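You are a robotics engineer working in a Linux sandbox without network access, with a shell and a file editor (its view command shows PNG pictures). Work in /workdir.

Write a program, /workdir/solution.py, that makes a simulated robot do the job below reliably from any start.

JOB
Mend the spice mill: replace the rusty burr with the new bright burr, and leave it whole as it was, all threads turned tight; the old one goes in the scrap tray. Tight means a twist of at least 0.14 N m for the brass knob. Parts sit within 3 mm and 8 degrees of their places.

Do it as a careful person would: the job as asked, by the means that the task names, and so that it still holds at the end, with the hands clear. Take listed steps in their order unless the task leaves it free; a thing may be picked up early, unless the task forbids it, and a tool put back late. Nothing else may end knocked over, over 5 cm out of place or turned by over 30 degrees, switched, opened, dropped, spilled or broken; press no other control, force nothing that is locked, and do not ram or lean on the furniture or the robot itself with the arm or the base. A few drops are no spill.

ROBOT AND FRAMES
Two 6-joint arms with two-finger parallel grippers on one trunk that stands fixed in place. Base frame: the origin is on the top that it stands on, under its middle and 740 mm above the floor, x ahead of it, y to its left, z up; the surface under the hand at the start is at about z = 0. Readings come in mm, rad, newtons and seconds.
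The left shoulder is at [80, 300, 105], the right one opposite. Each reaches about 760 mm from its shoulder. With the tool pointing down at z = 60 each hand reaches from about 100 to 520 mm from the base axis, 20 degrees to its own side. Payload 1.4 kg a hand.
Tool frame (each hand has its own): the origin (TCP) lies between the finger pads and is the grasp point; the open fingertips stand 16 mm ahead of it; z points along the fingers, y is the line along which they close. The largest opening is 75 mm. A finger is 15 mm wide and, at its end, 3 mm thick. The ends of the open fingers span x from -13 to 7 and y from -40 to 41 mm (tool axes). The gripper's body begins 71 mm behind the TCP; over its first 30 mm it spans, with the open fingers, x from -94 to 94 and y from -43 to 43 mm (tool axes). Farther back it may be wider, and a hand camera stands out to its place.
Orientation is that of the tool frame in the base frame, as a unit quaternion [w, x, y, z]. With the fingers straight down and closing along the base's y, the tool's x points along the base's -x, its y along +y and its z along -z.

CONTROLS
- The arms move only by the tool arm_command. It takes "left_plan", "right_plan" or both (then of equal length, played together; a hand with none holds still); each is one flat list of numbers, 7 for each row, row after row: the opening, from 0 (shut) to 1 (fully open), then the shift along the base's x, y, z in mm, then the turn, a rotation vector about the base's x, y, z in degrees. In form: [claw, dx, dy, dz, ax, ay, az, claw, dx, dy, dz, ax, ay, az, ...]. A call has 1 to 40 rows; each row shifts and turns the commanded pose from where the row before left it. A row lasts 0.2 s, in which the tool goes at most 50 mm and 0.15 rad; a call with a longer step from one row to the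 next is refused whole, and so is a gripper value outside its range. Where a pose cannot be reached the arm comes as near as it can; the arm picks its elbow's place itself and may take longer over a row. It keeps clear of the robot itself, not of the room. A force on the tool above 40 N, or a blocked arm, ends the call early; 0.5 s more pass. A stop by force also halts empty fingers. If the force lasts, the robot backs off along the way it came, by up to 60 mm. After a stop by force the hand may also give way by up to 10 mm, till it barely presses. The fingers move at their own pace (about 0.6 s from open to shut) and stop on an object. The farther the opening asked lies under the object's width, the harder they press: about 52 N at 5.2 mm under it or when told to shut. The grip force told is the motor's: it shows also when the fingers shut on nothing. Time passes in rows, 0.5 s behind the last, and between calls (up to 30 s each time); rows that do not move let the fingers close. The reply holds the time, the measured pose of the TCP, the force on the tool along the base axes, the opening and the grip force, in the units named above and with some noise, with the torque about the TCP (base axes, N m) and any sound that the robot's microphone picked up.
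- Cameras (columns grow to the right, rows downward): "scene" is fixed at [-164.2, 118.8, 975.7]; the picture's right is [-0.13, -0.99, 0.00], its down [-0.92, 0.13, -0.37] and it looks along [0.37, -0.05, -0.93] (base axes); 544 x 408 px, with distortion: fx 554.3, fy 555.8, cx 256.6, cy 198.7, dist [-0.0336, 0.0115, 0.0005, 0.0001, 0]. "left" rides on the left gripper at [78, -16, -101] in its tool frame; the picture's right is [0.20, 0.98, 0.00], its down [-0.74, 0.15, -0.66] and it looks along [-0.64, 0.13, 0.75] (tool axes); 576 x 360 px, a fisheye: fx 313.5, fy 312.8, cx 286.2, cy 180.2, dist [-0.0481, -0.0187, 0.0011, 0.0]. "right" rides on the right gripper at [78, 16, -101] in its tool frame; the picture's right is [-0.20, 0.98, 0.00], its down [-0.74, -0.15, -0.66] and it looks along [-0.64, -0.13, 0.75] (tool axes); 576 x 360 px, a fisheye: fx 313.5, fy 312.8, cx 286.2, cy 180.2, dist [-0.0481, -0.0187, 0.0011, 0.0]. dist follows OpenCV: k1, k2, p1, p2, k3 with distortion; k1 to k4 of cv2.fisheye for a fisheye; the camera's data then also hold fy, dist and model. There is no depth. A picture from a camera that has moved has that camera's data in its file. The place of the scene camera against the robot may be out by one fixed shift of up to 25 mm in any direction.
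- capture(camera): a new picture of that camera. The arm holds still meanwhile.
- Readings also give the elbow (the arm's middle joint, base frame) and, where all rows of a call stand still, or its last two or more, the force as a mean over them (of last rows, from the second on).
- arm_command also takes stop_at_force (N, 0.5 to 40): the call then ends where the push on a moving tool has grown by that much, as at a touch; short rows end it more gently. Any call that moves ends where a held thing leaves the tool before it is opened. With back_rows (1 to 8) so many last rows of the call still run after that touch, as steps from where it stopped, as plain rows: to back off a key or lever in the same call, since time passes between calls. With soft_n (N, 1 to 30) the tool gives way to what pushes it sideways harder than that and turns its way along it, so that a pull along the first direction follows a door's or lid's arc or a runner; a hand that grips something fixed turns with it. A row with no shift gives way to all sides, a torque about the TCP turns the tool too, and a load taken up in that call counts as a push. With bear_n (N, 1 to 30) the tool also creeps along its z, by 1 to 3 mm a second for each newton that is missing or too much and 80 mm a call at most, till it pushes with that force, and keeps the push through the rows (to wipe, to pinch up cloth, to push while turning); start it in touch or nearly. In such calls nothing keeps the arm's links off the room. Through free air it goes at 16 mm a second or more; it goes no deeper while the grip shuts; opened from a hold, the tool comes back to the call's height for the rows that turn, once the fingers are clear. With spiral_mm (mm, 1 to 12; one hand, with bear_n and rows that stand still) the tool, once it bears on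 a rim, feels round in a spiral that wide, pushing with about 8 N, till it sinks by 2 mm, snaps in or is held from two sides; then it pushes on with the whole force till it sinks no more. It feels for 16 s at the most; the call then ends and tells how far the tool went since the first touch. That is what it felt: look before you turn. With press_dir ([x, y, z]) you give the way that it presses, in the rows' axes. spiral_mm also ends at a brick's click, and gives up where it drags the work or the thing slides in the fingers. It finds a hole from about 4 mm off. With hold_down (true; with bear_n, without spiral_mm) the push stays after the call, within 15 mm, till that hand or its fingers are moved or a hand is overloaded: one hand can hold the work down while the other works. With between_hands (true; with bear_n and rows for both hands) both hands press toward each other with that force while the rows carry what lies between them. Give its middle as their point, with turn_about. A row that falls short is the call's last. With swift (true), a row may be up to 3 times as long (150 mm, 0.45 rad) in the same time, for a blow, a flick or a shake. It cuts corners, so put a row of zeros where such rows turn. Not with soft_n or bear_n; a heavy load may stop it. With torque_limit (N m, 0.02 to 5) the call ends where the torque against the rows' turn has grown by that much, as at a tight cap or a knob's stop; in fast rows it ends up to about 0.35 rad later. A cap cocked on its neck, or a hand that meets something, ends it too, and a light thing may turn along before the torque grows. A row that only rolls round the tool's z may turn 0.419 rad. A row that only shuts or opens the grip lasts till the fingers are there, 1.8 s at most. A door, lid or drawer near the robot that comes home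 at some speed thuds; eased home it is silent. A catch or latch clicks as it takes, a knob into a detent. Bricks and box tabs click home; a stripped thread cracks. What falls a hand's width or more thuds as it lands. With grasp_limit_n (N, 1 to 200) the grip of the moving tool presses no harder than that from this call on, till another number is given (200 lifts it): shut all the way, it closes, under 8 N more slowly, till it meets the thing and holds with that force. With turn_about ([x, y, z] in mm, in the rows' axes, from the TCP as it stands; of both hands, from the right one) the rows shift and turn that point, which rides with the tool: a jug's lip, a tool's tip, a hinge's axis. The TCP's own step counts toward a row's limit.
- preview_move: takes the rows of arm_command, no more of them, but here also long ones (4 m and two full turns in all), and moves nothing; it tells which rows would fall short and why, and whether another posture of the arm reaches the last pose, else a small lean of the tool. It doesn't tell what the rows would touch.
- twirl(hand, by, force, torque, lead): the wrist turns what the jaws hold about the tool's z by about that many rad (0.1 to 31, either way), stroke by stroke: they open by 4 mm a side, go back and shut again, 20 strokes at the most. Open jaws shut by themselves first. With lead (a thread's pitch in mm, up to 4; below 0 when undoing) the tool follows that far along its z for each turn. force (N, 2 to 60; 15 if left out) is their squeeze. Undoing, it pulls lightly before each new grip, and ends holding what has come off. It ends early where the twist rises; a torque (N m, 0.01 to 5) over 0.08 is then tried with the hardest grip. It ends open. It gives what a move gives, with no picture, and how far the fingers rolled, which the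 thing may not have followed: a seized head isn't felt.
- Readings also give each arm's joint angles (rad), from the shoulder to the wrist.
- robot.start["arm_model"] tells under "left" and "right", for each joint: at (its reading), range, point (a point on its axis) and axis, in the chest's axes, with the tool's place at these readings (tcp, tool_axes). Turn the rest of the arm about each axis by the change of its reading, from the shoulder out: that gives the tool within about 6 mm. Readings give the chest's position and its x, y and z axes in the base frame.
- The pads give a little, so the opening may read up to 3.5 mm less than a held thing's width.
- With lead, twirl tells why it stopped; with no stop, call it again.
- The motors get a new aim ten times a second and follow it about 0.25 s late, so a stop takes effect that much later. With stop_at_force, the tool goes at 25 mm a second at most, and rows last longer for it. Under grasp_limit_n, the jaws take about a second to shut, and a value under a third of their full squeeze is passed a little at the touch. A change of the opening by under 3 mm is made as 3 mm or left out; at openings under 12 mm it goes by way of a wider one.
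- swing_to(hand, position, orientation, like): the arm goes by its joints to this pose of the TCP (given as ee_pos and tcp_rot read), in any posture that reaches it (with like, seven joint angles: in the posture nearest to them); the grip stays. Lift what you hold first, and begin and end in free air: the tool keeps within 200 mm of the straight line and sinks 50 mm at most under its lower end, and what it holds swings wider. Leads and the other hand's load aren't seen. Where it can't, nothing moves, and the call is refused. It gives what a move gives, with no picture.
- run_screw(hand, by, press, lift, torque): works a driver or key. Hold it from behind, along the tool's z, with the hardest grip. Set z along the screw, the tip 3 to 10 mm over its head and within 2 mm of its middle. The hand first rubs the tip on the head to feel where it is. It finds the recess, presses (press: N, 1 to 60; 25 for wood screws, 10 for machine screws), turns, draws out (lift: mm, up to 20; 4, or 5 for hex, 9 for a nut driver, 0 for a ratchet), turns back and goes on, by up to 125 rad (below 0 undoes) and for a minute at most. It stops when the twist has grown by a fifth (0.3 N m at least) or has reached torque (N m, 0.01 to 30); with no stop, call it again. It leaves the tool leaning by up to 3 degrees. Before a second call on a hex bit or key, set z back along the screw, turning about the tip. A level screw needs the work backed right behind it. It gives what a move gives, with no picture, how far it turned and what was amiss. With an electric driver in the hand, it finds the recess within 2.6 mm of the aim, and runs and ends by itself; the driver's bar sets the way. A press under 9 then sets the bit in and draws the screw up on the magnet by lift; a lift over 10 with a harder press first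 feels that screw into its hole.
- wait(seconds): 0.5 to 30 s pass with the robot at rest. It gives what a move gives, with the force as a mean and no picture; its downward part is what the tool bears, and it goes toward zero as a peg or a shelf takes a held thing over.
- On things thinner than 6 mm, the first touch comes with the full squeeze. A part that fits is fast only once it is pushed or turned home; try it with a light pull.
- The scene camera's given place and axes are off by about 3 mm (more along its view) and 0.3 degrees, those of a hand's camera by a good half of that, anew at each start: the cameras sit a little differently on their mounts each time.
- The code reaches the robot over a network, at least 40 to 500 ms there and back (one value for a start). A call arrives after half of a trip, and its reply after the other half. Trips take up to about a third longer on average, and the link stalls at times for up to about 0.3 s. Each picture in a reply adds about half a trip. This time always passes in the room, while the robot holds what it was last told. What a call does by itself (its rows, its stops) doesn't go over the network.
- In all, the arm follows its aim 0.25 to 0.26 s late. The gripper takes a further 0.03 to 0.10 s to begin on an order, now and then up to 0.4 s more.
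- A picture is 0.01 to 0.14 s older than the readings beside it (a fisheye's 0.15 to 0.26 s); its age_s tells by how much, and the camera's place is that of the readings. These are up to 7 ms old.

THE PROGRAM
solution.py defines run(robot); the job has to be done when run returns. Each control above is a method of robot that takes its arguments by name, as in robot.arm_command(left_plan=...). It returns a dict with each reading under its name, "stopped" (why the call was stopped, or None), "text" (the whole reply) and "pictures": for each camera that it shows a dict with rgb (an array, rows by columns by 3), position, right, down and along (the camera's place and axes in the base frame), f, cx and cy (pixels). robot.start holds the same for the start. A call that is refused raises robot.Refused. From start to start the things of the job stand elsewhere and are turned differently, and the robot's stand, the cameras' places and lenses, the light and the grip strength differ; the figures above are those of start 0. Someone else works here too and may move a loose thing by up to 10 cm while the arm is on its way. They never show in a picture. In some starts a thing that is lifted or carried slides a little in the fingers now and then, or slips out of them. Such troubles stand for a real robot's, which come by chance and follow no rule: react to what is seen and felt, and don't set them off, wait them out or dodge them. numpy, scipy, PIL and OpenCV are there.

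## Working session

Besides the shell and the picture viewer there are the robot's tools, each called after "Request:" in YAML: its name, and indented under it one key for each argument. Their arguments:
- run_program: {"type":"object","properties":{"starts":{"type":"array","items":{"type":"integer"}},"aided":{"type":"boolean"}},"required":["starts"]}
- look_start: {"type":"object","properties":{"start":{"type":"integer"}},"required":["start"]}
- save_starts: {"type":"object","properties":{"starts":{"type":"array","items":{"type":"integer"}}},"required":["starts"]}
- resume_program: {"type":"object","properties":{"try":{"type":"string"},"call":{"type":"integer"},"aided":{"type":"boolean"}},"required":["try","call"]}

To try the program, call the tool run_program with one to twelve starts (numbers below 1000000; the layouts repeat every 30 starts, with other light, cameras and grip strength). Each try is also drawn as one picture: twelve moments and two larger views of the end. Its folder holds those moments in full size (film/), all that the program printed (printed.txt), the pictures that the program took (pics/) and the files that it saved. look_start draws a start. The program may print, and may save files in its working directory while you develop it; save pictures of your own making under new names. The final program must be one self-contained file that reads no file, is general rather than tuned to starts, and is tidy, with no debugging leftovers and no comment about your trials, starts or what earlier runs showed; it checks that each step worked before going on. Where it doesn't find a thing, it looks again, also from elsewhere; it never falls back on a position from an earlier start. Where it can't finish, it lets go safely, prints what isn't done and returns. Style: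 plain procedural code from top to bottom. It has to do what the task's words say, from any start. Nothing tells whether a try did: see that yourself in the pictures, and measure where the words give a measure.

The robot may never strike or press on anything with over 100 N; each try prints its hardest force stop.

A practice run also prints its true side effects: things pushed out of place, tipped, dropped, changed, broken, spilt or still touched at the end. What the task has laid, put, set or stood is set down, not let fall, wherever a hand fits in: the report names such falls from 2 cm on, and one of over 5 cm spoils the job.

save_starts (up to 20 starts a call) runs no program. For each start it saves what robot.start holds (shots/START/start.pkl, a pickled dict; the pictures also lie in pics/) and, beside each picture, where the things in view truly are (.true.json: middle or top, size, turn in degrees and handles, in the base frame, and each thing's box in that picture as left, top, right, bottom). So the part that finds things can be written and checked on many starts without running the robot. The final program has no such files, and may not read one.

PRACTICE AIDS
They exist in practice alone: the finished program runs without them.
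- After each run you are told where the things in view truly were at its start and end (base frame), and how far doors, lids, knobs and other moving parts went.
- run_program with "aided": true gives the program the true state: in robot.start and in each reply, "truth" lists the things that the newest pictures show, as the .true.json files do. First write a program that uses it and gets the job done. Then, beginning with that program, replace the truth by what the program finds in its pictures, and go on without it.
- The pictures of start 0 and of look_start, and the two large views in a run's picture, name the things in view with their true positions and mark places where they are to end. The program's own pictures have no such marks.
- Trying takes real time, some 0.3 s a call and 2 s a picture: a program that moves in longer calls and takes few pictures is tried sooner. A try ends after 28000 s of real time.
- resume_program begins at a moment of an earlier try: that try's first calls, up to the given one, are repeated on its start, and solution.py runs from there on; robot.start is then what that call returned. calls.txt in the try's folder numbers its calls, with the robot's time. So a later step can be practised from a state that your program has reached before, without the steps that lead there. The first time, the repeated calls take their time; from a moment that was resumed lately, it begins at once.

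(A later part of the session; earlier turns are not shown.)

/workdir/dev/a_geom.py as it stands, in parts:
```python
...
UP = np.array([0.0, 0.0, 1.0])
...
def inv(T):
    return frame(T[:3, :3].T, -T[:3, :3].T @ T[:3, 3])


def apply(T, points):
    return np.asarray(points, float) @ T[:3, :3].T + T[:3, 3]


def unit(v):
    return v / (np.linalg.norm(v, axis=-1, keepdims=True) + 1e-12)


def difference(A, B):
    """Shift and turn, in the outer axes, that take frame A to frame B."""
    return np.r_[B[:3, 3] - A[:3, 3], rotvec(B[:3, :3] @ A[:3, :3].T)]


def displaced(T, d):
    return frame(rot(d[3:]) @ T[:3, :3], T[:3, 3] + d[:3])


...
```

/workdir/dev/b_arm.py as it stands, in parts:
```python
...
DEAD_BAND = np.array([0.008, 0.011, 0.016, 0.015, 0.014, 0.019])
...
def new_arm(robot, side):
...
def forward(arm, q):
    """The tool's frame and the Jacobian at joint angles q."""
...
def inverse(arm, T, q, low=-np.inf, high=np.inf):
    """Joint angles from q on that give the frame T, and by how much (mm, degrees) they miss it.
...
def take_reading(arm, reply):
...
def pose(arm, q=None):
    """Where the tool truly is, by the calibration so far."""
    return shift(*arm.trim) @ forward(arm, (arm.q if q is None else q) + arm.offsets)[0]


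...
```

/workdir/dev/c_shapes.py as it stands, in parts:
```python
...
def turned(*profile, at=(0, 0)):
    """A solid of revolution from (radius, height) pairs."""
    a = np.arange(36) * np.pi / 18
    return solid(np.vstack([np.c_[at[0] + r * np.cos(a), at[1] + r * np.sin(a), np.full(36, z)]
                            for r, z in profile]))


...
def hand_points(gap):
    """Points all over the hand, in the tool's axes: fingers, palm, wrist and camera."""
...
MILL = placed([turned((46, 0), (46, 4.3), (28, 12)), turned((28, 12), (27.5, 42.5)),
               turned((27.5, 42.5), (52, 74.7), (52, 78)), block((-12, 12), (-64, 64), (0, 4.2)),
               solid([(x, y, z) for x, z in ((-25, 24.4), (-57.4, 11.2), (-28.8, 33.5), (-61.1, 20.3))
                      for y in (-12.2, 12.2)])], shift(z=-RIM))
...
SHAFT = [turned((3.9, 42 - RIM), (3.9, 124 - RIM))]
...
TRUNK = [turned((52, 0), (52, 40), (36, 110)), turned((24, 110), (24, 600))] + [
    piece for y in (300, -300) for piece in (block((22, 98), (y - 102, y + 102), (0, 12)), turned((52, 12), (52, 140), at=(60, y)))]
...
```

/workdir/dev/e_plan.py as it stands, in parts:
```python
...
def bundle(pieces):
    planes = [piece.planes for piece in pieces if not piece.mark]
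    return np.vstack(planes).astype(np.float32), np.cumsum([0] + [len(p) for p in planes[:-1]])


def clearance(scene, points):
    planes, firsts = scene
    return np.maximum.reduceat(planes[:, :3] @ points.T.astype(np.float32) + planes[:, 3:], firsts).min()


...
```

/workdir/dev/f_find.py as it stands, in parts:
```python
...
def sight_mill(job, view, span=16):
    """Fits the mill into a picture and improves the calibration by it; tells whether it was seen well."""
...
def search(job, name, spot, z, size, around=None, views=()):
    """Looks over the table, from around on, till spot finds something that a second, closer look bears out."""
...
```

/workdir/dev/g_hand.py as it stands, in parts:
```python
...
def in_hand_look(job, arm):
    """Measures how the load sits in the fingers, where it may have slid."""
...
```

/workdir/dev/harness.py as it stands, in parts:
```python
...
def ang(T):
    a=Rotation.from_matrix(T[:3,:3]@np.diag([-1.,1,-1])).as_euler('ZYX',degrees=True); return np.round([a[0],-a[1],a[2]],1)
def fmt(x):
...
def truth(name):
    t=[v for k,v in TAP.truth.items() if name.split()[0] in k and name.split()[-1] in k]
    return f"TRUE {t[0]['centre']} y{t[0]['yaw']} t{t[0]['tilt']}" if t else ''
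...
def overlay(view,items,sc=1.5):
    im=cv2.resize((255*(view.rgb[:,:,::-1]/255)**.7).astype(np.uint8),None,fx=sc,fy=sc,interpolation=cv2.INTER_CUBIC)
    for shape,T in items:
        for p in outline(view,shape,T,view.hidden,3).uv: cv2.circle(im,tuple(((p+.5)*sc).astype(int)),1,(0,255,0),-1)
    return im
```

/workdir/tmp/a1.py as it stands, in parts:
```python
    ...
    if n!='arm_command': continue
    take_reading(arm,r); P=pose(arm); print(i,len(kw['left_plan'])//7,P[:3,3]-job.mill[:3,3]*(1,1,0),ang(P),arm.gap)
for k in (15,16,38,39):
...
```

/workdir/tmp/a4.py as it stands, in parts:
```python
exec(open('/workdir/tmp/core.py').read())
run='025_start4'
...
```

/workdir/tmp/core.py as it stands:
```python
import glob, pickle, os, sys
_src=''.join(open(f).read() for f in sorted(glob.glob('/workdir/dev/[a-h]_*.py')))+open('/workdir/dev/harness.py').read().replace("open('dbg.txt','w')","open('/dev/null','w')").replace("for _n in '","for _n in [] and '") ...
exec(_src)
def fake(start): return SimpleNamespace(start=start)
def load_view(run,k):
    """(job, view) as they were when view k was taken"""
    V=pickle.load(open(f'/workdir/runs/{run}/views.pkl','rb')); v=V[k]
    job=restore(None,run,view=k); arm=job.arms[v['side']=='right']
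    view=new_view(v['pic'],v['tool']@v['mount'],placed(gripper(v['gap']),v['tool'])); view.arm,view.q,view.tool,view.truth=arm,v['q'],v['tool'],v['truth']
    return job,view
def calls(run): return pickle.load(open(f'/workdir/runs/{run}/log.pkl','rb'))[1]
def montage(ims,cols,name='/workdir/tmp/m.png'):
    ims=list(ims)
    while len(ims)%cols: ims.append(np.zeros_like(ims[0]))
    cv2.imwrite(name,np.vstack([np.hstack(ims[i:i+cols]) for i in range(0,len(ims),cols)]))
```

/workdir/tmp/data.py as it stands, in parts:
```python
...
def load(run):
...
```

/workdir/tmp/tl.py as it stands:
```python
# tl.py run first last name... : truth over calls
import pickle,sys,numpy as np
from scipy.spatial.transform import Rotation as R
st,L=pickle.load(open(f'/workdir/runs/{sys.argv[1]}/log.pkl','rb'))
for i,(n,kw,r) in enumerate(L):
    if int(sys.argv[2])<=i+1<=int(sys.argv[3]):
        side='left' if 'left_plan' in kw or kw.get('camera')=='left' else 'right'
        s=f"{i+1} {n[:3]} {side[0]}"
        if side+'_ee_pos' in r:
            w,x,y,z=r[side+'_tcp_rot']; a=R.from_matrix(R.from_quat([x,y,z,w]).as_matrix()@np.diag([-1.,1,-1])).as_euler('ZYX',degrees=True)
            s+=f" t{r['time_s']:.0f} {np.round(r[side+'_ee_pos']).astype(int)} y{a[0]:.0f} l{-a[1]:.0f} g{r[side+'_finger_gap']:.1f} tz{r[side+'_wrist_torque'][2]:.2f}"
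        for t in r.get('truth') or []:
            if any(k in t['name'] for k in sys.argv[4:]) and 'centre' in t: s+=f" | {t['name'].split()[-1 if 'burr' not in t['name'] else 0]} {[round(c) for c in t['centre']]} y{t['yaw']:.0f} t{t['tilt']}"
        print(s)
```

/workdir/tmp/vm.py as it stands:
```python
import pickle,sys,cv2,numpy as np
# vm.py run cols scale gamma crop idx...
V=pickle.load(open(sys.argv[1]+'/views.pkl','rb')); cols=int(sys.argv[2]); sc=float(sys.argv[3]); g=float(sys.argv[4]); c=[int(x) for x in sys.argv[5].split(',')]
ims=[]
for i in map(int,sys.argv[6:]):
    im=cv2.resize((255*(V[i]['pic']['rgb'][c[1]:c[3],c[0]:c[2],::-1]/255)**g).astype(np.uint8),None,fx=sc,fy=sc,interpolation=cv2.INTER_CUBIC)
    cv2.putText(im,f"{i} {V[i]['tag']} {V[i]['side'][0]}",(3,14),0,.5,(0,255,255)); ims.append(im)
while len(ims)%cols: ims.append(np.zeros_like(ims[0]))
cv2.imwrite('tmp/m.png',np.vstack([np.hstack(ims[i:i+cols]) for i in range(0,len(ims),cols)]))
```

```bash
cd /workdir && cat > tmp/a5.py <<'EOF'
exec(open('/workdir/tmp/core.py').read())
import re
for run in sorted(glob.glob('/workdir/runs/02[56]_*')):
    L=pickle.load(open(run+'/log.pkl','rb'))[1]
    print(run[-11:],[(i+1,re.search(r'row \d+: (.*?)\)\n',r['text']).group(1)[:14] if re.search(r'row \d+: (.*?)\)\n',r['text']) else '?') for i,(n,kw,r) in enumerate(L) if 'out of reach' in r['text']])
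st,L=pickle.load(open('/workdir/runs/026_start13/log.pkl','rb'))
print(np.array(L[253][1]['left_plan']).reshape(-1,7).sum(0),np.array(L[279][1]['left_plan']).reshape(-1,7).sum(0))
lines=set()
for run in sorted(glob.glob('/workdir/runs/02[56]_*')):
    for n,kw,r in pickle.load(open(run+'/log.pkl','rb'))[1]:
        for l in r['text'].split('\n'):
            if not re.match(r'(left_|right_|time_s|chest)',l): lines.add(re.sub(r'-?\d+(\.\d+)?','#',l)[:170])
print('\n'.join(sorted(lines)))
st,L=pickle.load(open('/workdir/runs/026_start1/log.pkl','rb'))
arm=new_arm(fake(st),'right'); C=forward(arm,arm.q)[0]; cq=arm.q
for i,(n,kw,r) in enumerate(L):
    if 'right_plan' in kw:
        for row in np.array(kw['right_plan']).reshape(-1,7):
            C=displaced(C,np.r_[row[1:4],np.radians(row[4:])])
        take_reading(arm,r); cq=inverse(arm,C,arm.q)[0]
        if (i<125 and i%3==0) or r['stopped'] or 'out of reach' in r['text']: print(i+1,np.degrees(arm.q).round(0),np.degrees(cq-arm.q).round(1),difference(forward(arm,arm.q)[0],C)[:3].round(0),r['stopped'] or '', 'OOR'*('out of reach' in r['text']))
        if r['stopped']: C=forward(arm,arm.q)[0]
EOF
python3 tmp/a5.py
```

```text
/025_start4 []
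/026_start0 []
/026_start1 []
026_start10 [(22, 'joint 4 at its')]
026_start13 [(153, 'joint 4 at its'), (155, 'the arm would '), (156, 'the arm would '), (157, 'the arm would '), (158, 'the arm would '), (160, 'joint 4 at its'), (161, 'joint 4 at its'), (249, 'the arm would '), (254, 'the arm would '), (266, 'the arm would '), (275, 'the arm would '), (277, 'the arm would ')]
026_start25 [(127, 'joint 4 at its'), (284, 'the arm would '), (297, 'joint 4 at its'), (355, 'the arm would '), (368, 'joint 4 at its'), (389, 'the arm would ')]
/026_start7 []
[  4.48   4.79   4.82 -27.71   0.17  -0.09  -1.71] [  4.48   6.42   2.66 -25.15   0.23  -0.88   0.57]
left hand out of reach, approached as far as the arm can: row # (row #: joint # at its end (# is at the shoulder); short by # mm and # rad)
left hand out of reach, approached as far as the arm can: row # (row #: the arm would meet the other arm; short by # mm and # rad)
left hand out of reach, approached as far as the arm can: row # (row #: the arm would meet the robot's body; short by # mm and # rad)
left joints allow a turn about the tool's z of: [#, #]
right hand out of reach, approached as far as the arm can: row # (row #: joint # at its end (# is at the shoulder); short by # mm and # rad)
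right joints allow a turn about the tool's z of: [#, #]
stopped in row # (left hand): the held thing left the tool; the commanded pose is now the measured one
stopped in row # (left hand): the torque grew by the amount asked; the commanded pose is now the measured one
stopped in row # (right hand): the held thing left the tool; the commanded pose is now the measured one
stopped in row # (right hand): the torque grew by the amount asked; the commanded pose is now the measured one
taken
4 [  0. -13. 107.  81.  90.  -0.] [-0.5 -0.4  0.7  0.7  0.7 -0.8] [-6. -4. -1.]  
7 [-25. -37. 112.  80.  90.   0.] [-0.3 -0.2  0.7 -0.9  0.7  0.9] [ 1. -3. -2.]  
13 [ 71. -31.  87.  79.  90. 111.] [ 0.1  0.1 -0.6 -1.1  0.3  0.8] [2. 3. 7.]  
19 [50. 13. 72. 80. 90. 66.] [-0.4  0.9 -1.  -0.7  0.4 -0.8] [ 8.  3. -0.]  
34 [-25. -36. 112.  80.  90.  -0.] [-0.1 -0.3  1.2 -1.2  0.2 -0.3] [ 1. -2. -4.]  
37 [-25. -36. 112.  80.  90.  -1.] [-0.2 -0.3  1.  -1.1  0.2 -0.1] [ 1. -2. -3.]  
43 [ 42.   1. 100.  77.  86.  93.] [ 0.3 -1.3  1.3 -1.4  0.5 -0.9] [-1. -1.  0.]  
46 [ 60.   3.  98.  79.  85. -89.] [ 0.3 -0.3 -3.1  2.1 -0.5 -0.8] [-1.  5. 15.]  
49 [ 42.   2. 101.  76.  86.  93.] [-0.5 -1.6  1.4 -1.2  0.5  1.2] [ 3. -3.  1.]  
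52 [ 43.   2. 100.  77.  86.  93.] [ 0.1 -1.2 -0.8  0.4  0.6  0.9] [ 2. -0.  8.]  
55 [ 60.   4.  97.  81.  86. -89.] [ 0.5 -0.2 -3.7  2.6  1.4 -0.7] [ 4.  3. 18.]  
58 [ 42.   1. 102.  75.  85.  93.] [-0.3 -1.3  1.  -1.   0.3  1.3] [ 2. -1.  2.]  
61 [ 42.   1. 100.  77.  86.  93.] [-0.2  0.1 -0.8  0.3 -0.7 -0.8] [0. 2. 3.]  
64 [ 60.   3.  99.  79.  86. -89.] [ 0.5  0.3 -2.1  1.9 -0.6 -0.9] [-3.  3.  7.]  
67 [ 42.   2. 100.  77.  86.  93.] [-0.  -1.4 -0.8  0.5  0.7  1. ] [ 2. -1.  9.]  
70 [ 60.   3.  98.  79.  86. -88.] [ 0.6 -0.9  0.2 -0.6 -0.5 -2. ] [-2.  5.  3.]  
73 [ 60.   4.  96.  82.  86. -89.] [ 0.5  0.7 -1.2  0.7 -0.4 -0.8] [-2.  4.  2.]  
76 [ 42.   1. 100.  77.  86.  93.] [-0.2  0.2 -1.2  0.7  0.3 -0.9] [ 2. -0.  4.]  
79 [ 60.   4.  97.  80.  86. -89.] [ 0.6  0.  -3.6  2.1  0.6 -0. ] [ 1.  5. 16.]  
82 [ 42.   1. 102.  75.  84.  92.] [-0.2 -1.2  0.8 -0.9  0.4  1.8] [ 2. -1.  2.]  
85 [42.  1. 99. 78. 86. 93.] [ 0.5  0.9 -1.2  0.3 -0.6 -0.5] [-1.  5.  2.]  
88 [ 60.   2.  98.  79.  86. -88.] [ 0.2 -0.2  0.6 -1.3  1.  -2.3] [ 4.  3. -1.]  
91 [ 61.   3.  97.  80.  86. -89.] [ 0.4  0.7 -1.5  1.   0.7 -0.6] [2. 2. 4.]  
94 [ 42.   2. 100.  78.  86.  93.] [ 0.   0.1 -1.2  0.7  0.5 -0.5] [2. 0. 5.]  
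97 [ 60.   3.  97.  80.  86. -89.] [ 0.5  0.5 -4.3  2.8 -0.4 -0.6] [-0.  7. 16.]  
100 [ 42.   1. 101.  76.  86.  93.] [-0.2 -1.2  0.7 -0.8  0.7  1.8] [ 3. -1.  2.]  
103 [42.  2. 99. 78. 86. 93.] [ 0.1 -0.1 -1.3  0.7  0.1 -0.8] [1. 1. 6.]  
106 [ 60.   4.  96.  82.  86. -89.] [ 0.4  0.2 -4.2  2.7  1.1 -0.3] [ 4.  4. 18.]  
109 [ 42.   1. 101.  76.  86.  93.] [-0.2 -1.1  0.6 -1.   0.6  1.6] [ 4. -1.  2.]  
112 [42.  1. 99. 78. 86. 93.] [ 0.1  0.4 -1.2  0.5 -0.6 -0.4] [0. 3. 4.]  
115 [ 60.   3.  97.  81.  85. -89.] [ 0.3  0.9 -2.8  2.  -0.6 -0.7] [-1.  5.  8.]  
118 [ 42.   2. 101.  77.  86.  93.] [ 0.3 -0.6 -1.   0.7  0.1 -0.3] [-1.  1.  7.]  
121 [42.  2. 99. 79. 86. 93.] [ 0.5 -0.6 -1.3  0.5  0.2 -0.5] [-0.  2.  8.]  
124 [ 60.   6.  93.  84.  86. -88.] [ 0.6  0.5 -3.3  2.4  0.5 -0.5] [ 0.  4. 12.]  
348 [ 60.   3.  99.  77.  86. -82.] [ -17.5   -2.8    2.8   -1.1    1.2 -184.6] [6. 1. 6.] stopped in row 4 (right hand): the torque grew by the amount asked; the commanded pose is now the measured one 
```

```bash
cd /workdir && cat > tmp/a6.py <<'EOF'
exec(open('/workdir/tmp/core.py').read())
from lay import layouts
CEN={'knob':(0,0,10),'crank':(34,0,20.5)}
for run in ['025_start4','026_start0','026_start1','026_start10','026_start13','026_start25']:
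    V=pickle.load(open(f'/workdir/runs/{run}/views.pkl','rb')); seen={}
    mill=np.array(V[0]['truth']['brass knob']['centre'])*(1,1,0)
    for k,v in enumerate(V[:-1]):
        st=v['state']; 
        if st is None or st['job']['mill'] is None: continue
        a=st['arms'][v['side']=='right']
        if not a['load']: continue
        key={'bright burr':'bright','rusty burr':'rusty'}.get(a['load'],a['load'])
        if np.linalg.norm(v['tool'][:2,3]-st['job']['mill'][:2,3])>30 or seen.get(key,0)>=2: continue
        if key=='bright' and np.linalg.norm((v['tool']@st['things'][key]['in_hand'])[:2,3]-st['job']['mill'][:2,3])>15: continue
        seen[key]=seen.get(key,0)+1
        job,view=load_view(run,k); arm=view.arm; th=arm.load; H=th.in_hand.copy()
        look=lambda a: view
        f=in_hand_look(job,arm); t=[x for n,x in view.truth.items() if th.name.split()[0] in n][0]
        c=CEN.get(th.name,(0,0,36)); eye=view.camera[:3,3]; los=unit(apply(f.T,c)-eye)
        fw=unit(los*(1,1,0)); B=np.array([fw,np.cross(UP,fw),UP])
        e=apply(f.T,c)-job.mill[:3,3]*(1,1,0)-(np.array(t['centre'])-mill); e0=apply(view.tool@H,c)-job.mill[:3,3]*(1,1,0)-(np.array(t['centre'])-mill)
        n=len(job.sightings); ok=sight_mill(job,view); e2=apply(view.tool@th.in_hand,c)-job.mill[:3,3]*(1,1,0)-(np.array(t['centre'])-mill)
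        print(run[4:],k,key,'H',H[:3,3].round(1),'->',th.in_hand[:3,3].round(1),f's{f.support:.2f} err(fw,side,z) prior',(B@e0).round(1),'fit',(B@e).round(1),'same view',(B@e2).round(1) if ok else '-')
EOF
PYTHONPATH=tmp python3 tmp/a6.py | grep -v '^[0-9]* \[('
```

```text
Traceback (most recent call last):
  File "/workdir/tmp/a6.py", line 1, in <module>
    exec(open('/workdir/tmp/core.py').read())
    ~~~~^^^^^^^^^^^^^^^^^^^^^^^^^^^^^^^^^^^^^
  File "<string>", line 3, in <module>
  File "<string>", line 3, in <module>
ModuleNotFoundError: No module named 'cv2'
```

```bash
cd /workdir && python3 tmp/a6.py | grep -v '^[0-9]* \[('
```

```text
start4 27 bright H [16.5  1.1 44.3] -> [17.5 -0.3 42.2] s0.60 err(fw,side,z) prior [ 3.6  1.4 -1.8] fit [ 2.6  0.7 -0.2] same view [ 1.6 -0.3 -1.2]
start4 28 bright H [17.5 -0.3 42.2] -> [17.4 -0.3 42.5] s0.64 err(fw,side,z) prior [ 2.8  0.6 -0.1] fit [ 3.   0.5 -0.4] same view [ 2.1  0.5 -1. ]
start4 34 crank H [-5.4 -2.3 23.6] -> [-4.5  0.  23.8] s0.56 err(fw,side,z) prior [ 30.3 -37.6  -2.1] fit [ 29.4 -35.7  -1.8] same view [ 30.2 -38.5  -1.8]
start4 35 crank H [-5.4 -2.3 23.6] -> [-4.2 -0.1 23.4] s0.53 err(fw,side,z) prior [ 32.2 -39.5  -2. ] fit [ 31.3 -37.7  -2.1] same view [ 30.4 -39.   -2.1]
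start4 38 knob H [-1.1 -0.9 16.7] -> [ 0.2 -0.1 16.1] s0.87 err(fw,side,z) prior [-2.5 -1.6 -0.6] fit [-3.4 -0.5  0. ] same view [ 1. -1. -0.]
start0 36 bright H [15.8  0.1 45.4] -> [15.4  0.  44.5] s0.57 err(fw,side,z) prior [-0.9 -0.3 -1.8] fit [ 0.1 -0.1 -0.8] same view [ 0.7 -0.6 -0.5]
start0 41 crank H [-2.6 -3.2 19.3] -> [-1.8  0.3 19. ] s0.65 err(fw,side,z) prior [ 1.  -1.1 -0.9] fit [ 0.4  1.5 -0.6] same view [ 1.5  1.  -0.9]
start0 42 crank H [-2.6 -3.2 19.3] -> [-2.1  0.4 19.5] s0.59 err(fw,side,z) prior [ 2.8 -1.7 -1.8] fit [ 2.7  1.1 -2.2] same view [ 2.2  0.6 -1.5]
start0 67 knob H [ 2.2 -1.1 19. ] -> [ 4.5 -0.1 17. ] s0.87 err(fw,side,z) prior [ 0.1 -2.3 -3.5] fit [-1.6 -0.6 -1.5] same view [-0.3  0.2 -0.3]
start0 68 knob H [ 2.2 -1.1 19. ] -> [ 4.6 -0.1 17. ] s0.89 err(fw,side,z) prior [ 1.4 -1.5 -2.3] fit [-0.3  0.2 -0.3] same view [-0.5  0.1 -0.3]
start1 30 bright H [14.6 -0.7 44.3] -> [14.7  0.4 43.8] s0.66 err(fw,side,z) prior [ 2.3 -0.2 -0.8] fit [ 3.1  0.7 -0.3] same view [ 2.4  0.  -0.8]
start1 31 bright H [14.7  0.4 43.8] -> [16.1  0.4 48.7] s0.66 err(fw,side,z) prior [2.7 1.2 4.1] fit [ 3.6  1.3 -0.9] same view [ 3.4  0.2 -1.3]
start1 35 crank H [ 0.3  0.5 16.5] -> [ 0.7 -0.  16.8] s0.82 err(fw,side,z) prior [0.2 2.2 1.8] fit [-0.1  2.1  1.7] same view [ 0.5 -0.1  0.1]
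start1 36 crank H [ 0.3  0.5 16.5] -> [ 0.7 -0.1 16.7] s0.82 err(fw,side,z) prior [ 2.  -1.1  0.6] fit [ 1.7 -1.2  0.5] same view [1.1 0.  0. ]
start1 38 knob H [ 2.3 -0.8 20.8] -> [ 1.8 -0.  20.8] s0.68 err(fw,side,z) prior [-1.9 -2.4  0.2] fit [-1.5 -1.6  0.2] same view [0.  1.3 7.2]
start1 39 knob H [ 2.3 -0.8 20.8] -> [ 1.9  0.  20.7] s0.68 err(fw,side,z) prior [-0.3  0.3  7. ] fit [0.  1.2 7.1] same view [0.5 0.8 6.9]
start10 38 bright H [18.   2.2 45.1] -> [18.   2.2 45.1] s0.46 err(fw,side,z) prior [ 2.7  2.4 -0.1] fit [0.6 3.1 0.6] same view [ 1.5  2.3 -0.4]
start10 39 bright H [18.   2.2 45.1] -> [18.   2.2 45.1] s0.43 err(fw,side,z) prior [ 2.4  2.3 -0.1] fit [ 8.2  1.6 -5.3] same view [ 3.8  3.9 -0.5]
start13 21 crank H [-3.7  0.7 17. ] -> [-6.2  0.1 17.6] s0.74 err(fw,side,z) prior [-2.9  2.6  2.3] fit [ 0.6  1.3 -0.2] same view [ 1.9  0.6 -0.6]
start13 31 bright H [ 8.8  2.9 41. ] -> [ 8.8  2.9 41. ] s0.38 err(fw,side,z) prior [2.4 2.1 0.7] fit [ 6.   2.7 -2.5] same view [ 1.   2.6 -0.1]
start13 32 bright H [ 8.8  2.9 41. ] -> [ 8.8  2.9 41. ] s0.37 err(fw,side,z) prior [2.7 2.6 0.8] fit [ 3.4  2.3 -5.8] same view [3.  2.3 0.5]
start13 39 crank H [ 9.5  0.1 17.1] -> [ 8.2  0.6 18.3] s0.77 err(fw,side,z) prior [-0.2  4.   1.9] fit [1.  3.4 1.4] same view [ 1.3  0.9 -0.4]
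start13 42 knob H [-3.1 -1.7 17.9] -> [-0.4  0.1 16.9] s0.88 err(fw,side,z) prior [ 2.6 -2.1 -2.4] fit [ 0.7  0.2 -1.5] same view [ 0.1  0.  -0.4]
start13 43 knob H [-3.1 -1.7 17.9] -> [-0.6  0.1 17. ] s0.88 err(fw,side,z) prior [ 1.9 -2.3 -1.2] fit [ 0.1 -0.1 -0.4] same view [ 0.1 -0.2 -0.6]
start25 30 bright H [15.7 -3.  54.7] -> [15.7 -3.  54.7] s0.41 err(fw,side,z) prior [ 1.9 -2.8  0.4] fit [ 1.1 -2.2 -8.4] same view [ 2.2 -3.2 -1.5]
start25 31 bright H [15.7 -3.  54.7] -> [15.7 -3.  54.7] s0.37 err(fw,side,z) prior [ 2.3 -3.4  0.1] fit [ 1.6 -2.8 -8.9] same view -
```

```bash
cd /workdir && cat > tmp/a7.py <<'EOF'
exec(open('/workdir/tmp/core.py').read())
ims=[]
for run,k in [('026_start0',36),('026_start1',31),('026_start10',38),('026_start13',31),('026_start25',30),('026_start25',34),('026_start1',39),('026_start0',42)]:
    job,view=load_view(run,k); arm=view.arm; th=arm.load
    look=lambda a: view
    f=in_hand_look(job,arm)
    ims.append(overlay(view,[(th.shape,view.tool@th.in_hand)],1.6)[30:480,270:640])
montage(ims,4)
EOF
python3 tmp/a7.py
```

```text
(no output)
```

View /workdir/tmp/m.png

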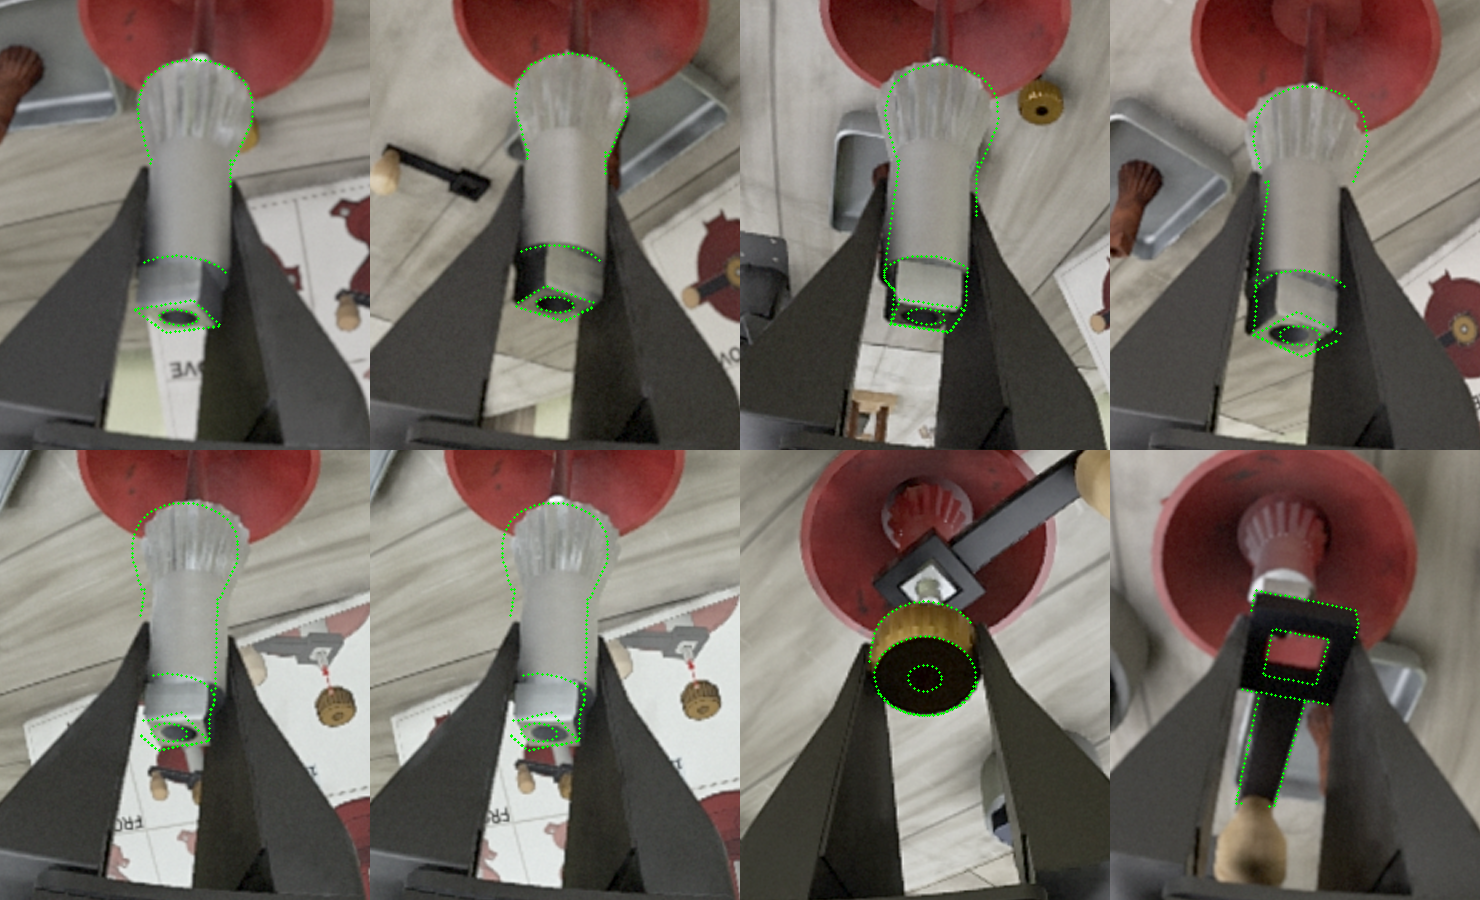

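```bash
cd /workdir && cat > tmp/a8.py <<'EOF'
exec(open('/workdir/tmp/core.py').read())
ims=[]
f0=fit
def fit(*a,**k):
    r=f0(*a,**k); print(fmt(a[2]),'->',fmt(r),np.sqrt(np.diag(np.linalg.inv(r.information)))[:3]); global last; last=r; return r
for run,k in [('026_start1',38),('026_start1',39),('026_start10',39)]:
    job,view=load_view(run,k); arm=view.arm; th=arm.load
    c=view.camera.copy(); sight_mill(job,view); view.camera=c
    ims.append(overlay(view,[(MILL+SHAFT,last.T)],2.2)[0:400,380:900])
    ims.append(cv2.resize(cv2.cvtColor((view.cues['red']*255).astype(np.uint8),cv2.COLOR_GRAY2BGR),None,fx=2.2,fy=2.2)[0:400,380:900])
montage(ims[::2]+ims[1::2],3)
EOF
python3 tmp/a8.py
```

```text
<235.9 -71.9 76.9 y0.5 t0.0> -> fit<234.8 -70.0 71.2 y-0.7 t2.2> s0.71 n178 [0.13 0.25 0.35]
<232.2 -72.4 78.0 y0.4 t0.0> -> fit<232.0 -71.6 78.3 y-1.3 t2.9> s0.74 n176 [0.13 0.24 0.33]
<182.1 130.5 77.3 y-0.3 t0.0> -> fit<181.4 131.1 78.4 y-0.5 t0.9> s0.97 n92 [0.25 0.58 0.37]
```

View /workdir/tmp/m.png

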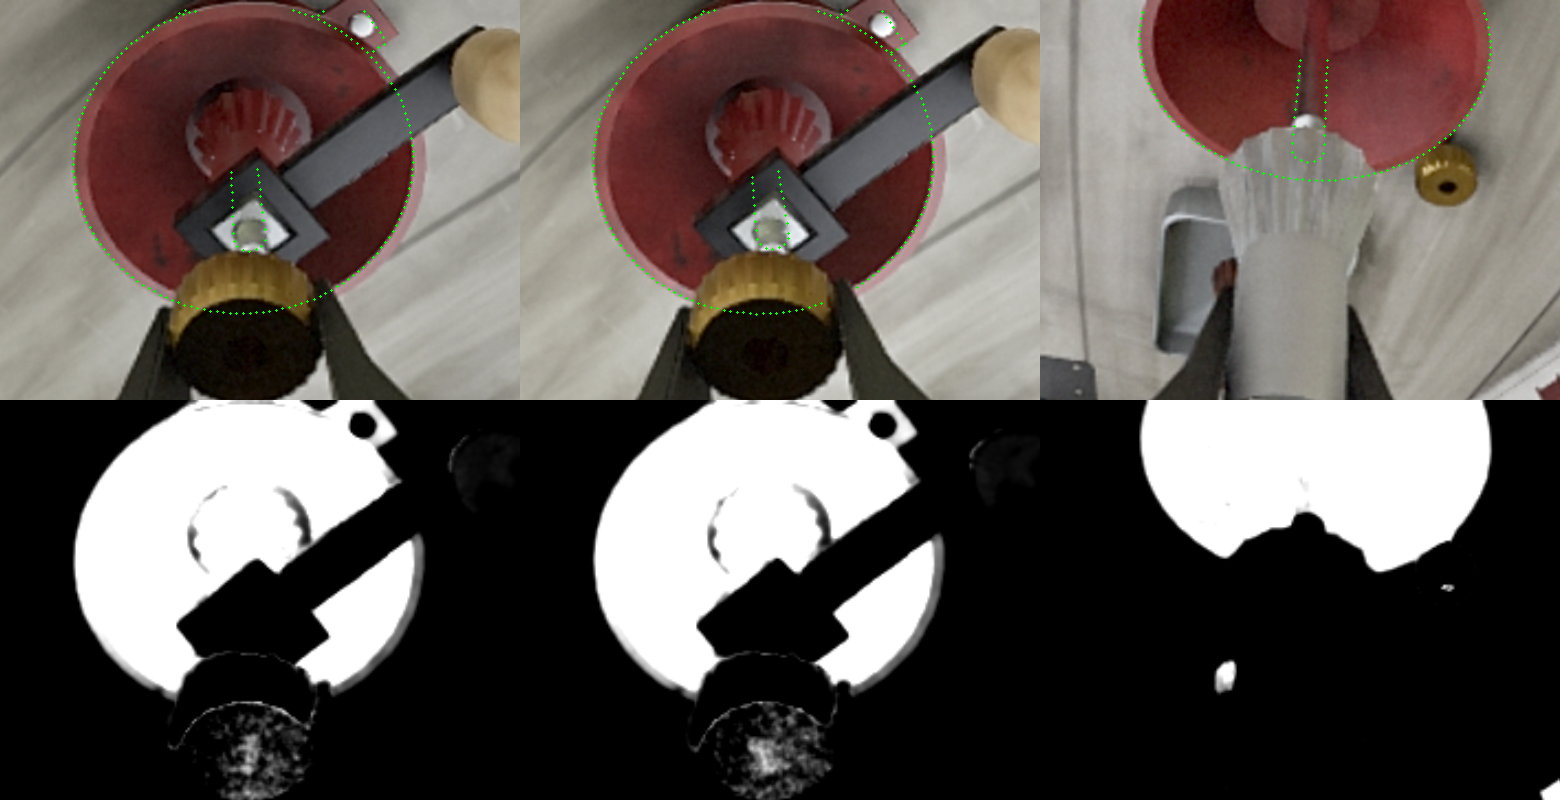

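```bash
cd /workdir && cat > tmp/a9.py <<'EOF'
exec(open('/workdir/tmp/core.py').read())
for run,side,name,k,rng in [('026_start0','left','crank',42,(247,301)),('026_start0','left','crank',52,(326,378)),('026_start10','left','bright',38,(203,246)),('026_start25','left','bright',30,(197,236))]:
    st,L=pickle.load(open(f'/workdir/runs/{run}/log.pkl','rb'))
    job,view=load_view(run,k); arm=view.arm; H=arm.load.in_hand; c={'crank':(34,0,20.5)}.get(name,(0,0,36))
    take_reading(arm,st); C=forward(arm,arm.q)[0]; last=arm.q; dirn=np.zeros(6); X=[];Y=[]
    for i,(n,kw,r) in enumerate(L):
        if side+'_plan' not in kw: continue
        take_reading(arm,r); dirn=np.clip(dirn+(arm.q-last)/0.004,-1,1); last=arm.q
        if rng[0]<=i+1<=rng[1]:
            t=[x for x in r['truth'] if name in x['name']][0]; p=apply(pose(arm)@H,c)
            if (pose(arm)@H)[2,3]>128.5: X.append(dirn); Y.append(np.array(t['centre'])-p)
    X=np.array(X);Y=np.array(Y); J=forward(arm,view.q)[1]; p=apply(view.tool@H,c)-view.tool[:3,3]; Jp=J[:3]+np.cross(J[3:].T,p).T
    A=np.vstack([np.c_[np.eye(3),Jp*x] for x in X]); sol=np.linalg.lstsq(A,Y.ravel(),rcond=None)[0]
    print(run,len(X),'std',Y.std(0),'after',(Y.ravel()-A@sol).reshape(-1,3).std(0),'half play deg',np.degrees(sol[3:]),'spread',X.std(0))
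EOF
python3 tmp/a9.py
```

```text
026_start0 20 std [0.63 0.84 0.4 ] after [0.33 0.55 0.39] half play deg [-0.16 -0.03 -0.03 -0.2  -0.17 -0.08] spread [0.77 0.93 0.98 0.98 0.8  0.88]
026_start0 17 std [0.77 0.77 0.36] after [0.22 0.43 0.32] half play deg [-0.17 -0.05 -0.07 -0.22 -0.14  0.85] spread [0.85 0.93 1.   1.   0.99 0.78]
026_start10 27 std [0.52 0.35 0.36] after [0.35 0.28 0.33] half play deg [-0.16 -0.03  0.02  0.02 -0.11  0.16] spread [0.81 0.85 0.9  0.9  0.63 0.9 ]
026_start25 28 std [0.43 0.39 0.32] after [0.31 0.26 0.32] half play deg [-0.14 -0.01 -0.    0.01 -0.03  0.06] spread [0.62 0.75 0.85 0.84 0.54 0.88]
```

```bash
cd /workdir && python3 - <<'EOF'
import pickle,glob,cv2,numpy as np
for f in sorted(glob.glob('runs/*/views.pkl')):
    try: V=pickle.load(open(f,'rb'))
    except Exception as e: continue
    hits={}
    for k,v in enumerate(V):
        tr=v.get('truth') or {}
        for t in (tr.values() if isinstance(tr,dict) else tr):
            if t.get('tilt',0)>30 and 'leaf' not in t['name']: hits.setdefault((t['name'],tuple(t['centre']),t['tilt']),[]).append(k)
    if hits: print(f,{k:(v[0],v[-1]) for k,v in hits.items()})
ims=[]
for s in (0,1,2,5,7,10,12,13,20,25,26,29):
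    p=pickle.load(open(f'shots/{s}/start.pkl','rb'))['pictures']['scene']; ims.append(cv2.resize(p['rgb'][:,:,::-1],None,fx=.7,fy=.7,interpolation=cv2.INTER_AREA))
cv2.imwrite('tmp/m.png',np.vstack([np.hstack(ims[i:i+4]) for i in (0,4,8)]))
EOF
```

```text
runs/014_start4/views.pkl {('mill crank', (349.0, 169.0, 15.0), 79): (0, 0)}
runs/026_start25/views.pkl {('brass knob', (275.0, 300.0, 15.0), 90): (16, 93)}
```

View /workdir/tmp/m.png

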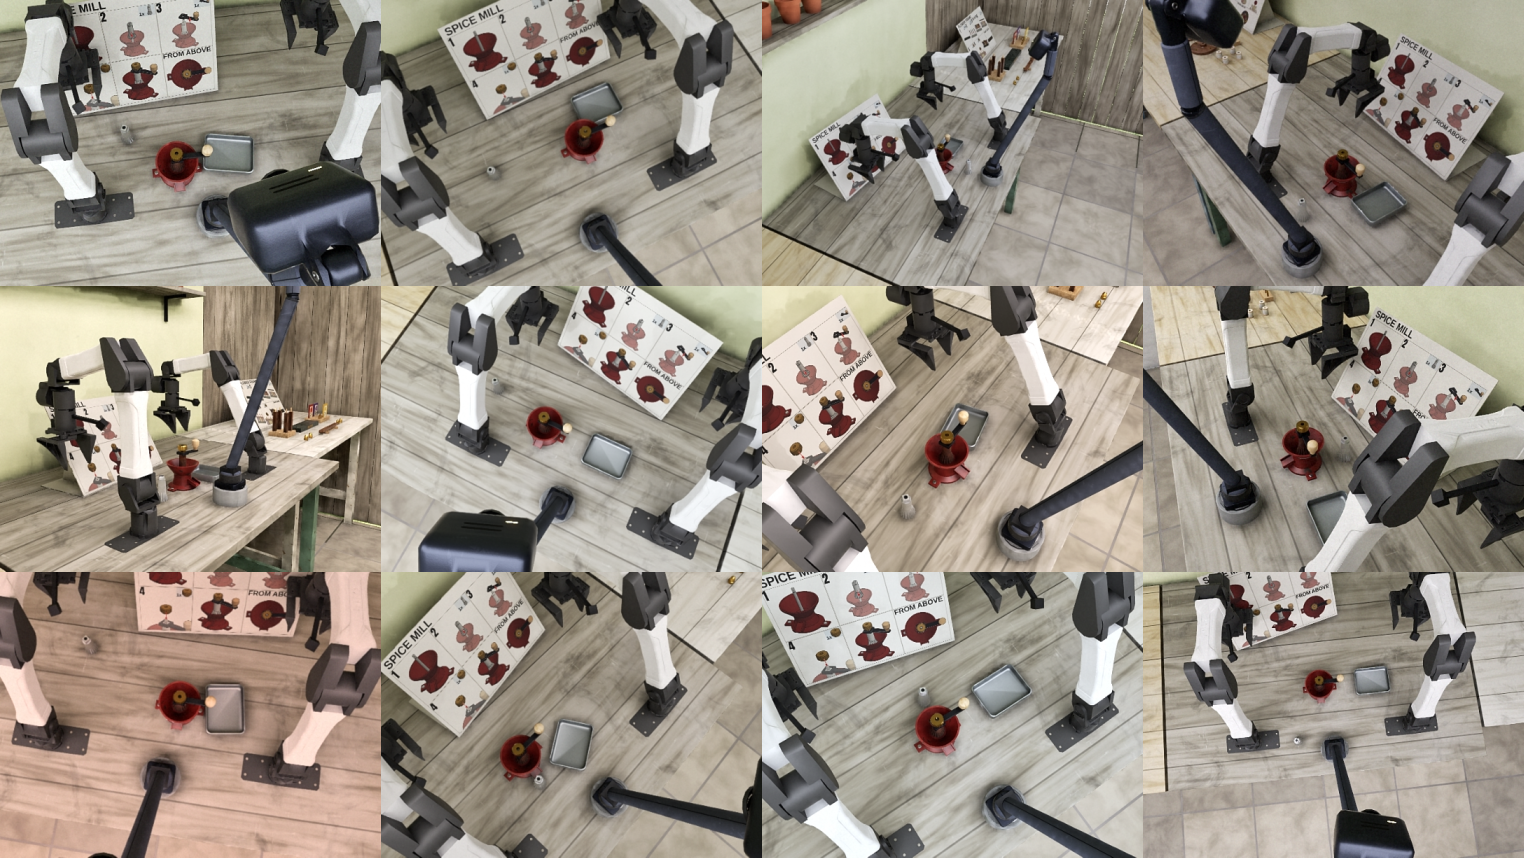

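```bash
cd /workdir && cat > tmp/a10.py <<'EOF'
exec(open('/workdir/tmp/core.py').read())
for run,side in [('025_start4','left'),('026_start0','left'),('026_start1','right'),('026_start7','right'),('026_start10','left'),('026_start13','left'),('026_start25','left')]:
    st,L=pickle.load(open(f'/workdir/runs/{run}/log.pkl','rb'))
    arm=new_arm(fake(st),side); C=forward(arm,arm.q)[0]; last=arm.q; D=[[[],[]] for _ in range(6)]; cq=arm.q; after=[]; lost=False
    for i,(n,kw,r) in enumerate(L):
        if side+'_plan' not in kw: continue
        rows=np.array(kw[side+'_plan']).reshape(-1,7)
        for row in rows: C=displaced(C,np.r_[row[1:4],np.radians(row[4:])])
        take_reading(arm,r); cq=inverse(arm,C,arm.q)[0]
        if r['stopped'] or 'out of reach' in r['text']: C=forward(arm,arm.q)[0]; lost|='out of reach' in r['text']
        elif len(rows)==5 and abs(np.linalg.norm(rows[0,1:])/(1e-9+np.linalg.norm(rows[1,1:]))-.44/.31)<.01 and (arm.gap>35 or arm.gap<25):
            for j in range(6):
                d=arm.q[j]-last[j]
                if abs(d)>0.003: D[j][int(d>0)].append(np.degrees(cq[j]-arm.q[j]))
        last=arm.q
    print(run[4:].ljust(8),'L'if lost else ' ',' | '.join(' '.join(f"{np.median(x):5.2f}~{np.std(x):.1f}" if len(x)>1 else '    -    ' for x in d) for d in D))
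print(np.degrees(DEAD_BAND))
EOF
python3 tmp/a10.py
```

```text
start4     -0.19~0.3  0.42~0.1 | -1.31~0.5  0.65~0.2 | -1.47~0.7 -0.24~0.5 | -0.28~0.5  1.11~0.4 | -0.73~0.1  0.67~0.2 | -1.18~1.1  0.56~0.4
start0     -0.76~0.4 -0.74~0.4 | -0.37~0.4  0.66~0.2 | -1.22~0.2  0.47~0.3 | -1.00~0.4  0.67~0.1 | -0.85~0.2  0.64~0.2 | -1.15~0.9 -0.07~0.8
start1     -0.17~0.3  0.29~0.3 | -1.02~0.5  1.08~0.4 | -1.32~0.4 -0.21~0.8 | -0.40~0.3  0.74~0.3 | -0.68~0.3  0.64~0.2 | -0.52~0.3  0.92~0.9
start7         -      0.10~0.1 | -1.10~0.2  0.98~0.2 | -1.17~0.1  0.61~0.2 | -0.58~0.3  0.47~0.3 | -0.81~0.1  0.79~0.1 | -0.80~0.2  0.79~0.4
start10    -0.05~0.2  0.36~0.2 | -1.13~0.2  0.39~0.2 | -0.93~0.6  1.58~0.3 | -2.03~0.5  0.72~0.3 | -0.70~0.1  0.92~0.2 | -0.56~0.3  1.00~0.2
start13  L -0.33~0.3  0.34~0.3 | -1.27~0.8  0.37~0.5 | -0.71~0.6  0.60~1.0 | -0.60~1.3  0.44~0.8 | -0.67~0.4  0.60~0.4 | -0.22~0.5  1.00~0.6
start25  L -0.02~0.3  0.43~0.2 | -1.41~0.4  0.38~0.3 | -1.45~0.4  0.83~0.3 | -0.97~0.3  0.76~0.3 | -0.74~0.1  0.76~0.1 | -0.89~0.4  0.70~0.4
[0.46 0.63 0.92 0.86 0.8  1.09]
```

```bash
cd /workdir && cat > tmp/a11.py <<'EOF'
exec(open('/workdir/tmp/core.py').read())
import re
own=bundle([turned((52, 12), (52, 140), at=(60, 300))]); mast=bundle(TRUNK[:2]); oth=bundle([turned((52, 12), (52, 140), at=(60, -300))])
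for run in ('026_start13','026_start25'):
    st,L=pickle.load(open(f'/workdir/runs/{run}/log.pkl','rb')); arms={s:new_arm(fake(st),s) for s in('left','right')}
    for i,(n,kw,r) in enumerate(L):
        if 'would meet' in r['text']:
            side='left' if 'left_plan' in kw else 'right'; arm=arms[side]; take_reading(arm,r); T=pose(arm); P=apply(T,hand_points(arm.gap))
            print(i+1,side,re.search(r'would meet.*',r['text']).group(0)[11:70],T[:3,3].round(),ang(T),np.degrees(arm.q).round(),[round(float(clearance(s,P))) for s in(own,mast,oth)])
best=[]
for run in sorted(glob.glob('/workdir/runs/02[56]_*')):
    st,L=pickle.load(open(run+'/log.pkl','rb')); arm=new_arm(fake(st),'left')
    for i,(n,kw,r) in enumerate(L):
        if 'left_plan' in kw and 'would meet' not in r['text']:
            take_reading(arm,r); T=pose(arm); P=apply(T,hand_points(40)); best.append((round(float(clearance(own,P))),round(float(clearance(mast,P))),run[-7:],i+1,T[:3,3].round(),ang(T)))
for b in sorted(best,key=lambda b:b[0])[:60:6]: print(b)
print(sorted(best,key=lambda b:b[1])[0])
EOF
python3 tmp/a11.py
```

```text
155 left the robot's body; short by 15.0 mm and 0.105 rad) [212. 312.  69.] [-1.7  2.2  0.7] [ -3. -18. 132.  64.  91.  -4.] [13, 269, 531]
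156 left the robot's body; short by 15.0 mm and 0.087 rad) [212. 312.  69.] [-1.7  2.2  0.7] [ -3. -18. 132.  64.  91.  -4.] [13, 268, 531]
157 left the robot's body; short by 14.0 mm and 0.087 rad) [212. 312.  69.] [-1.7  2.2  0.6] [ -3. -18. 132.  64.  90.  -5.] [13, 269, 531]
158 left the robot's body; short by 7.0 mm and 0.035 rad) [212. 312.  69.] [-1.7  2.2  0.6] [ -3. -18. 132.  64.  90.  -5.] [13, 269, 531]
249 left the robot's body; short by 5.0 mm and 0.0 rad) [221. 372.  40.] [24.3  9.2  0. ] [-24. -18. 138.  50.  90.   0.] [9, 282, 546]
254 left the robot's body; short by 4.0 mm and 0.0 rad) [230. 375.  25.] [24.7  9.9 -0.5] [-24. -15. 140.  45.  90.   0.] [14, 284, 549]
266 left the robot's body; short by 4.0 mm and 0.0 rad) [224. 373.  42.] [25.3 10.  -0.6] [-25. -18. 138.  50.  90.   1.] [9, 282, 545]
275 left the robot's body; short by 5.0 mm and 0.0 rad) [222. 373.  43.] [25.3  9.5 -0.5] [-25. -18. 138.  51.  90.   0.] [9, 283, 546]
277 left the robot's body; short by 3.0 mm and 0.017 rad) [227. 375.  40.] [24.9 10.8 -0.5] [-25. -18. 138.  49.  90.   0.] [10, 285, 548]
284 left the other arm; short by 5.0 mm and 0.0 rad) [  57. -135.  222.] [ 21.5  -5.4 -14.6] [ 84.  24.  56.  85.  89. 107.] [266, 29, 76]
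355 left the other arm; short by 18.0 mm and 0.017 rad) [  66. -135.  226.] [ 22.5  -5.4 -15.2] [ 83.  23.  56.  85.  89. 107.] [265, 33, 80]
389 left the other arm; short by 12.0 mm and 0.017 rad) [  65. -134.  224.] [ 22.2  -5.2 -14.8] [ 83.  24.  56.  85.  89. 106.] [266, 33, 78]
(3, 282, 'start13', 247, array([212., 372.,  68.]), array([25.3,  9.6,  0.5]))
(8, 283, 'start13', 269, array([218., 371.,  58.]), array([25.3,  9.2, -0.5]))
(10, 283, 'start13', 253, array([227., 373.,  39.]), array([25.1, 10.1, -0.6]))
(11, 283, 'start13', 259, array([224., 374.,  27.]), array([24.4,  8.5, -0.3]))
(16, 284, 'start13', 280, array([233., 378.,  18.]), array([24.8, 11.1, -0.4]))
(23, 291, 'start13', 166, array([225., 373.,  17.]), array([23.5,  2.5, -1.8]))
(25, 287, 'start13', 273, array([215., 368.,  95.]), array([25.1,  9.5, -0.5]))
(27, 141, 'start10', 179, array([186., 125.,  95.]), array([-59.1,  21.5,  -0.8]))
(28, 319, 'start10', 193, array([226., 337., 111.]), array([-28.2,  20.8,  -0.6]))
(30, 253, '_start4', 243, array([244., 288.,  39.]), array([-1.4,  1.1,  1.5]))
(138, 2, '_start0', 458, array([117.,  61., 148.]), array([-176.4,   -0.4,    2.4]))
```

```bash
cd /workdir && python3 tmp/tl.py 026_start10 246 254 bright | cut -c1-120; grep -n 'square_yaw(view4[6-9]' runs/026_start10/dbg.txt | cut -c1-120; python3 tmp/vm.py runs/026_start10 3 1.7 0.7 140,0,440,230 46 47 48; cp tmp/m.png tmp/m1.png; python3 - <<'EOF'
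import cv2,pickle,numpy as np
a=cv2.imread('/workdir/tmp/m1.png')
V=pickle.load(open('/workdir/runs/011_start4/views.pkl','rb'))
print([(k,v['tag']) for k,v in enumerate(V)][::3])
EOF
```

```text
246 arm l t562 [184 125 180] y-89 l20 g21.4 tz-0.07 | bright [184, 130, 166] y-94 t1
247 arm l t565 [185 125 164] y-89 l20 g21.4 tz0.05 | bright [185, 130, 150] y-94 t1
248 arm l t569 [184 125 101] y-89 l22 g21.4 tz-0.05 | bright [185, 130, 88] y-93 t1
249 arm l t570 [183 124 102] y-89 l22 g21.4 tz-0.10 | bright [185, 130, 88] y-93 t1
250 arm l t572 [185 123 103] y-89 l23 g41.4 tz-0.03 | bright [185, 130, 88] y-93 t1
251 arm l t573 [184 144 156] y-89 l23 g41.4 tz0.06 | bright [185, 130, 88] y-93 t1
252 arm l t576 [195  97 151] y-82 l0 g41.4 tz-0.05 | bright [185, 130, 88] y-93 t1
253 arm l t578 [195  97 151] y-82 l0 g75.0 tz-0.06 | bright [185, 130, 88] y-93 t1
254 cap l | bright [185, 130, 88] y-93 t1
86:  #254 square_yaw(view46 <183.9 129.3 42.0 y0.0 t0.0> ( )) = fit<184.4 127.6 39.2 y-4.1 t0.9> s0.44 n218 
87:  #256 square_yaw(view47 <183.4 129.4 42.0 y0.0 t0.0> ( )) = fit<183.2 130.4 41.9 y82.8 t0.8> s0.41 n234 
88:  #258 square_yaw(view48 <181.2 130.3 42.0 y0.0 t0.0> ( )) = fit<183.1 130.4 42.2 y9.6 t0.5> s0.39 n189 
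89:  #260 square_yaw(view49 <181.4 130.4 42.0 y0.0 t0.0> ( )) = fit<183.3 130.4 44.3 y55.4 t0.9> s0.41 n179 
[(0, 'cal'), (3, 'cal'), (6, 'knob held'), (9, 'knob held'), (12, 'knob down'), (15, 'no knob'), (18, 'no knob'), (21, 'crank held'), (24, 'crank held'), (27, 'crank down'), (30, 'no crank'), (33, 'rusty held'), (36, 'rusty held'), (39, 'rusty held'), (42, 'rusty held'), (45, 'shaft'), (48, 'bright'), (51, 'bright held')]
```

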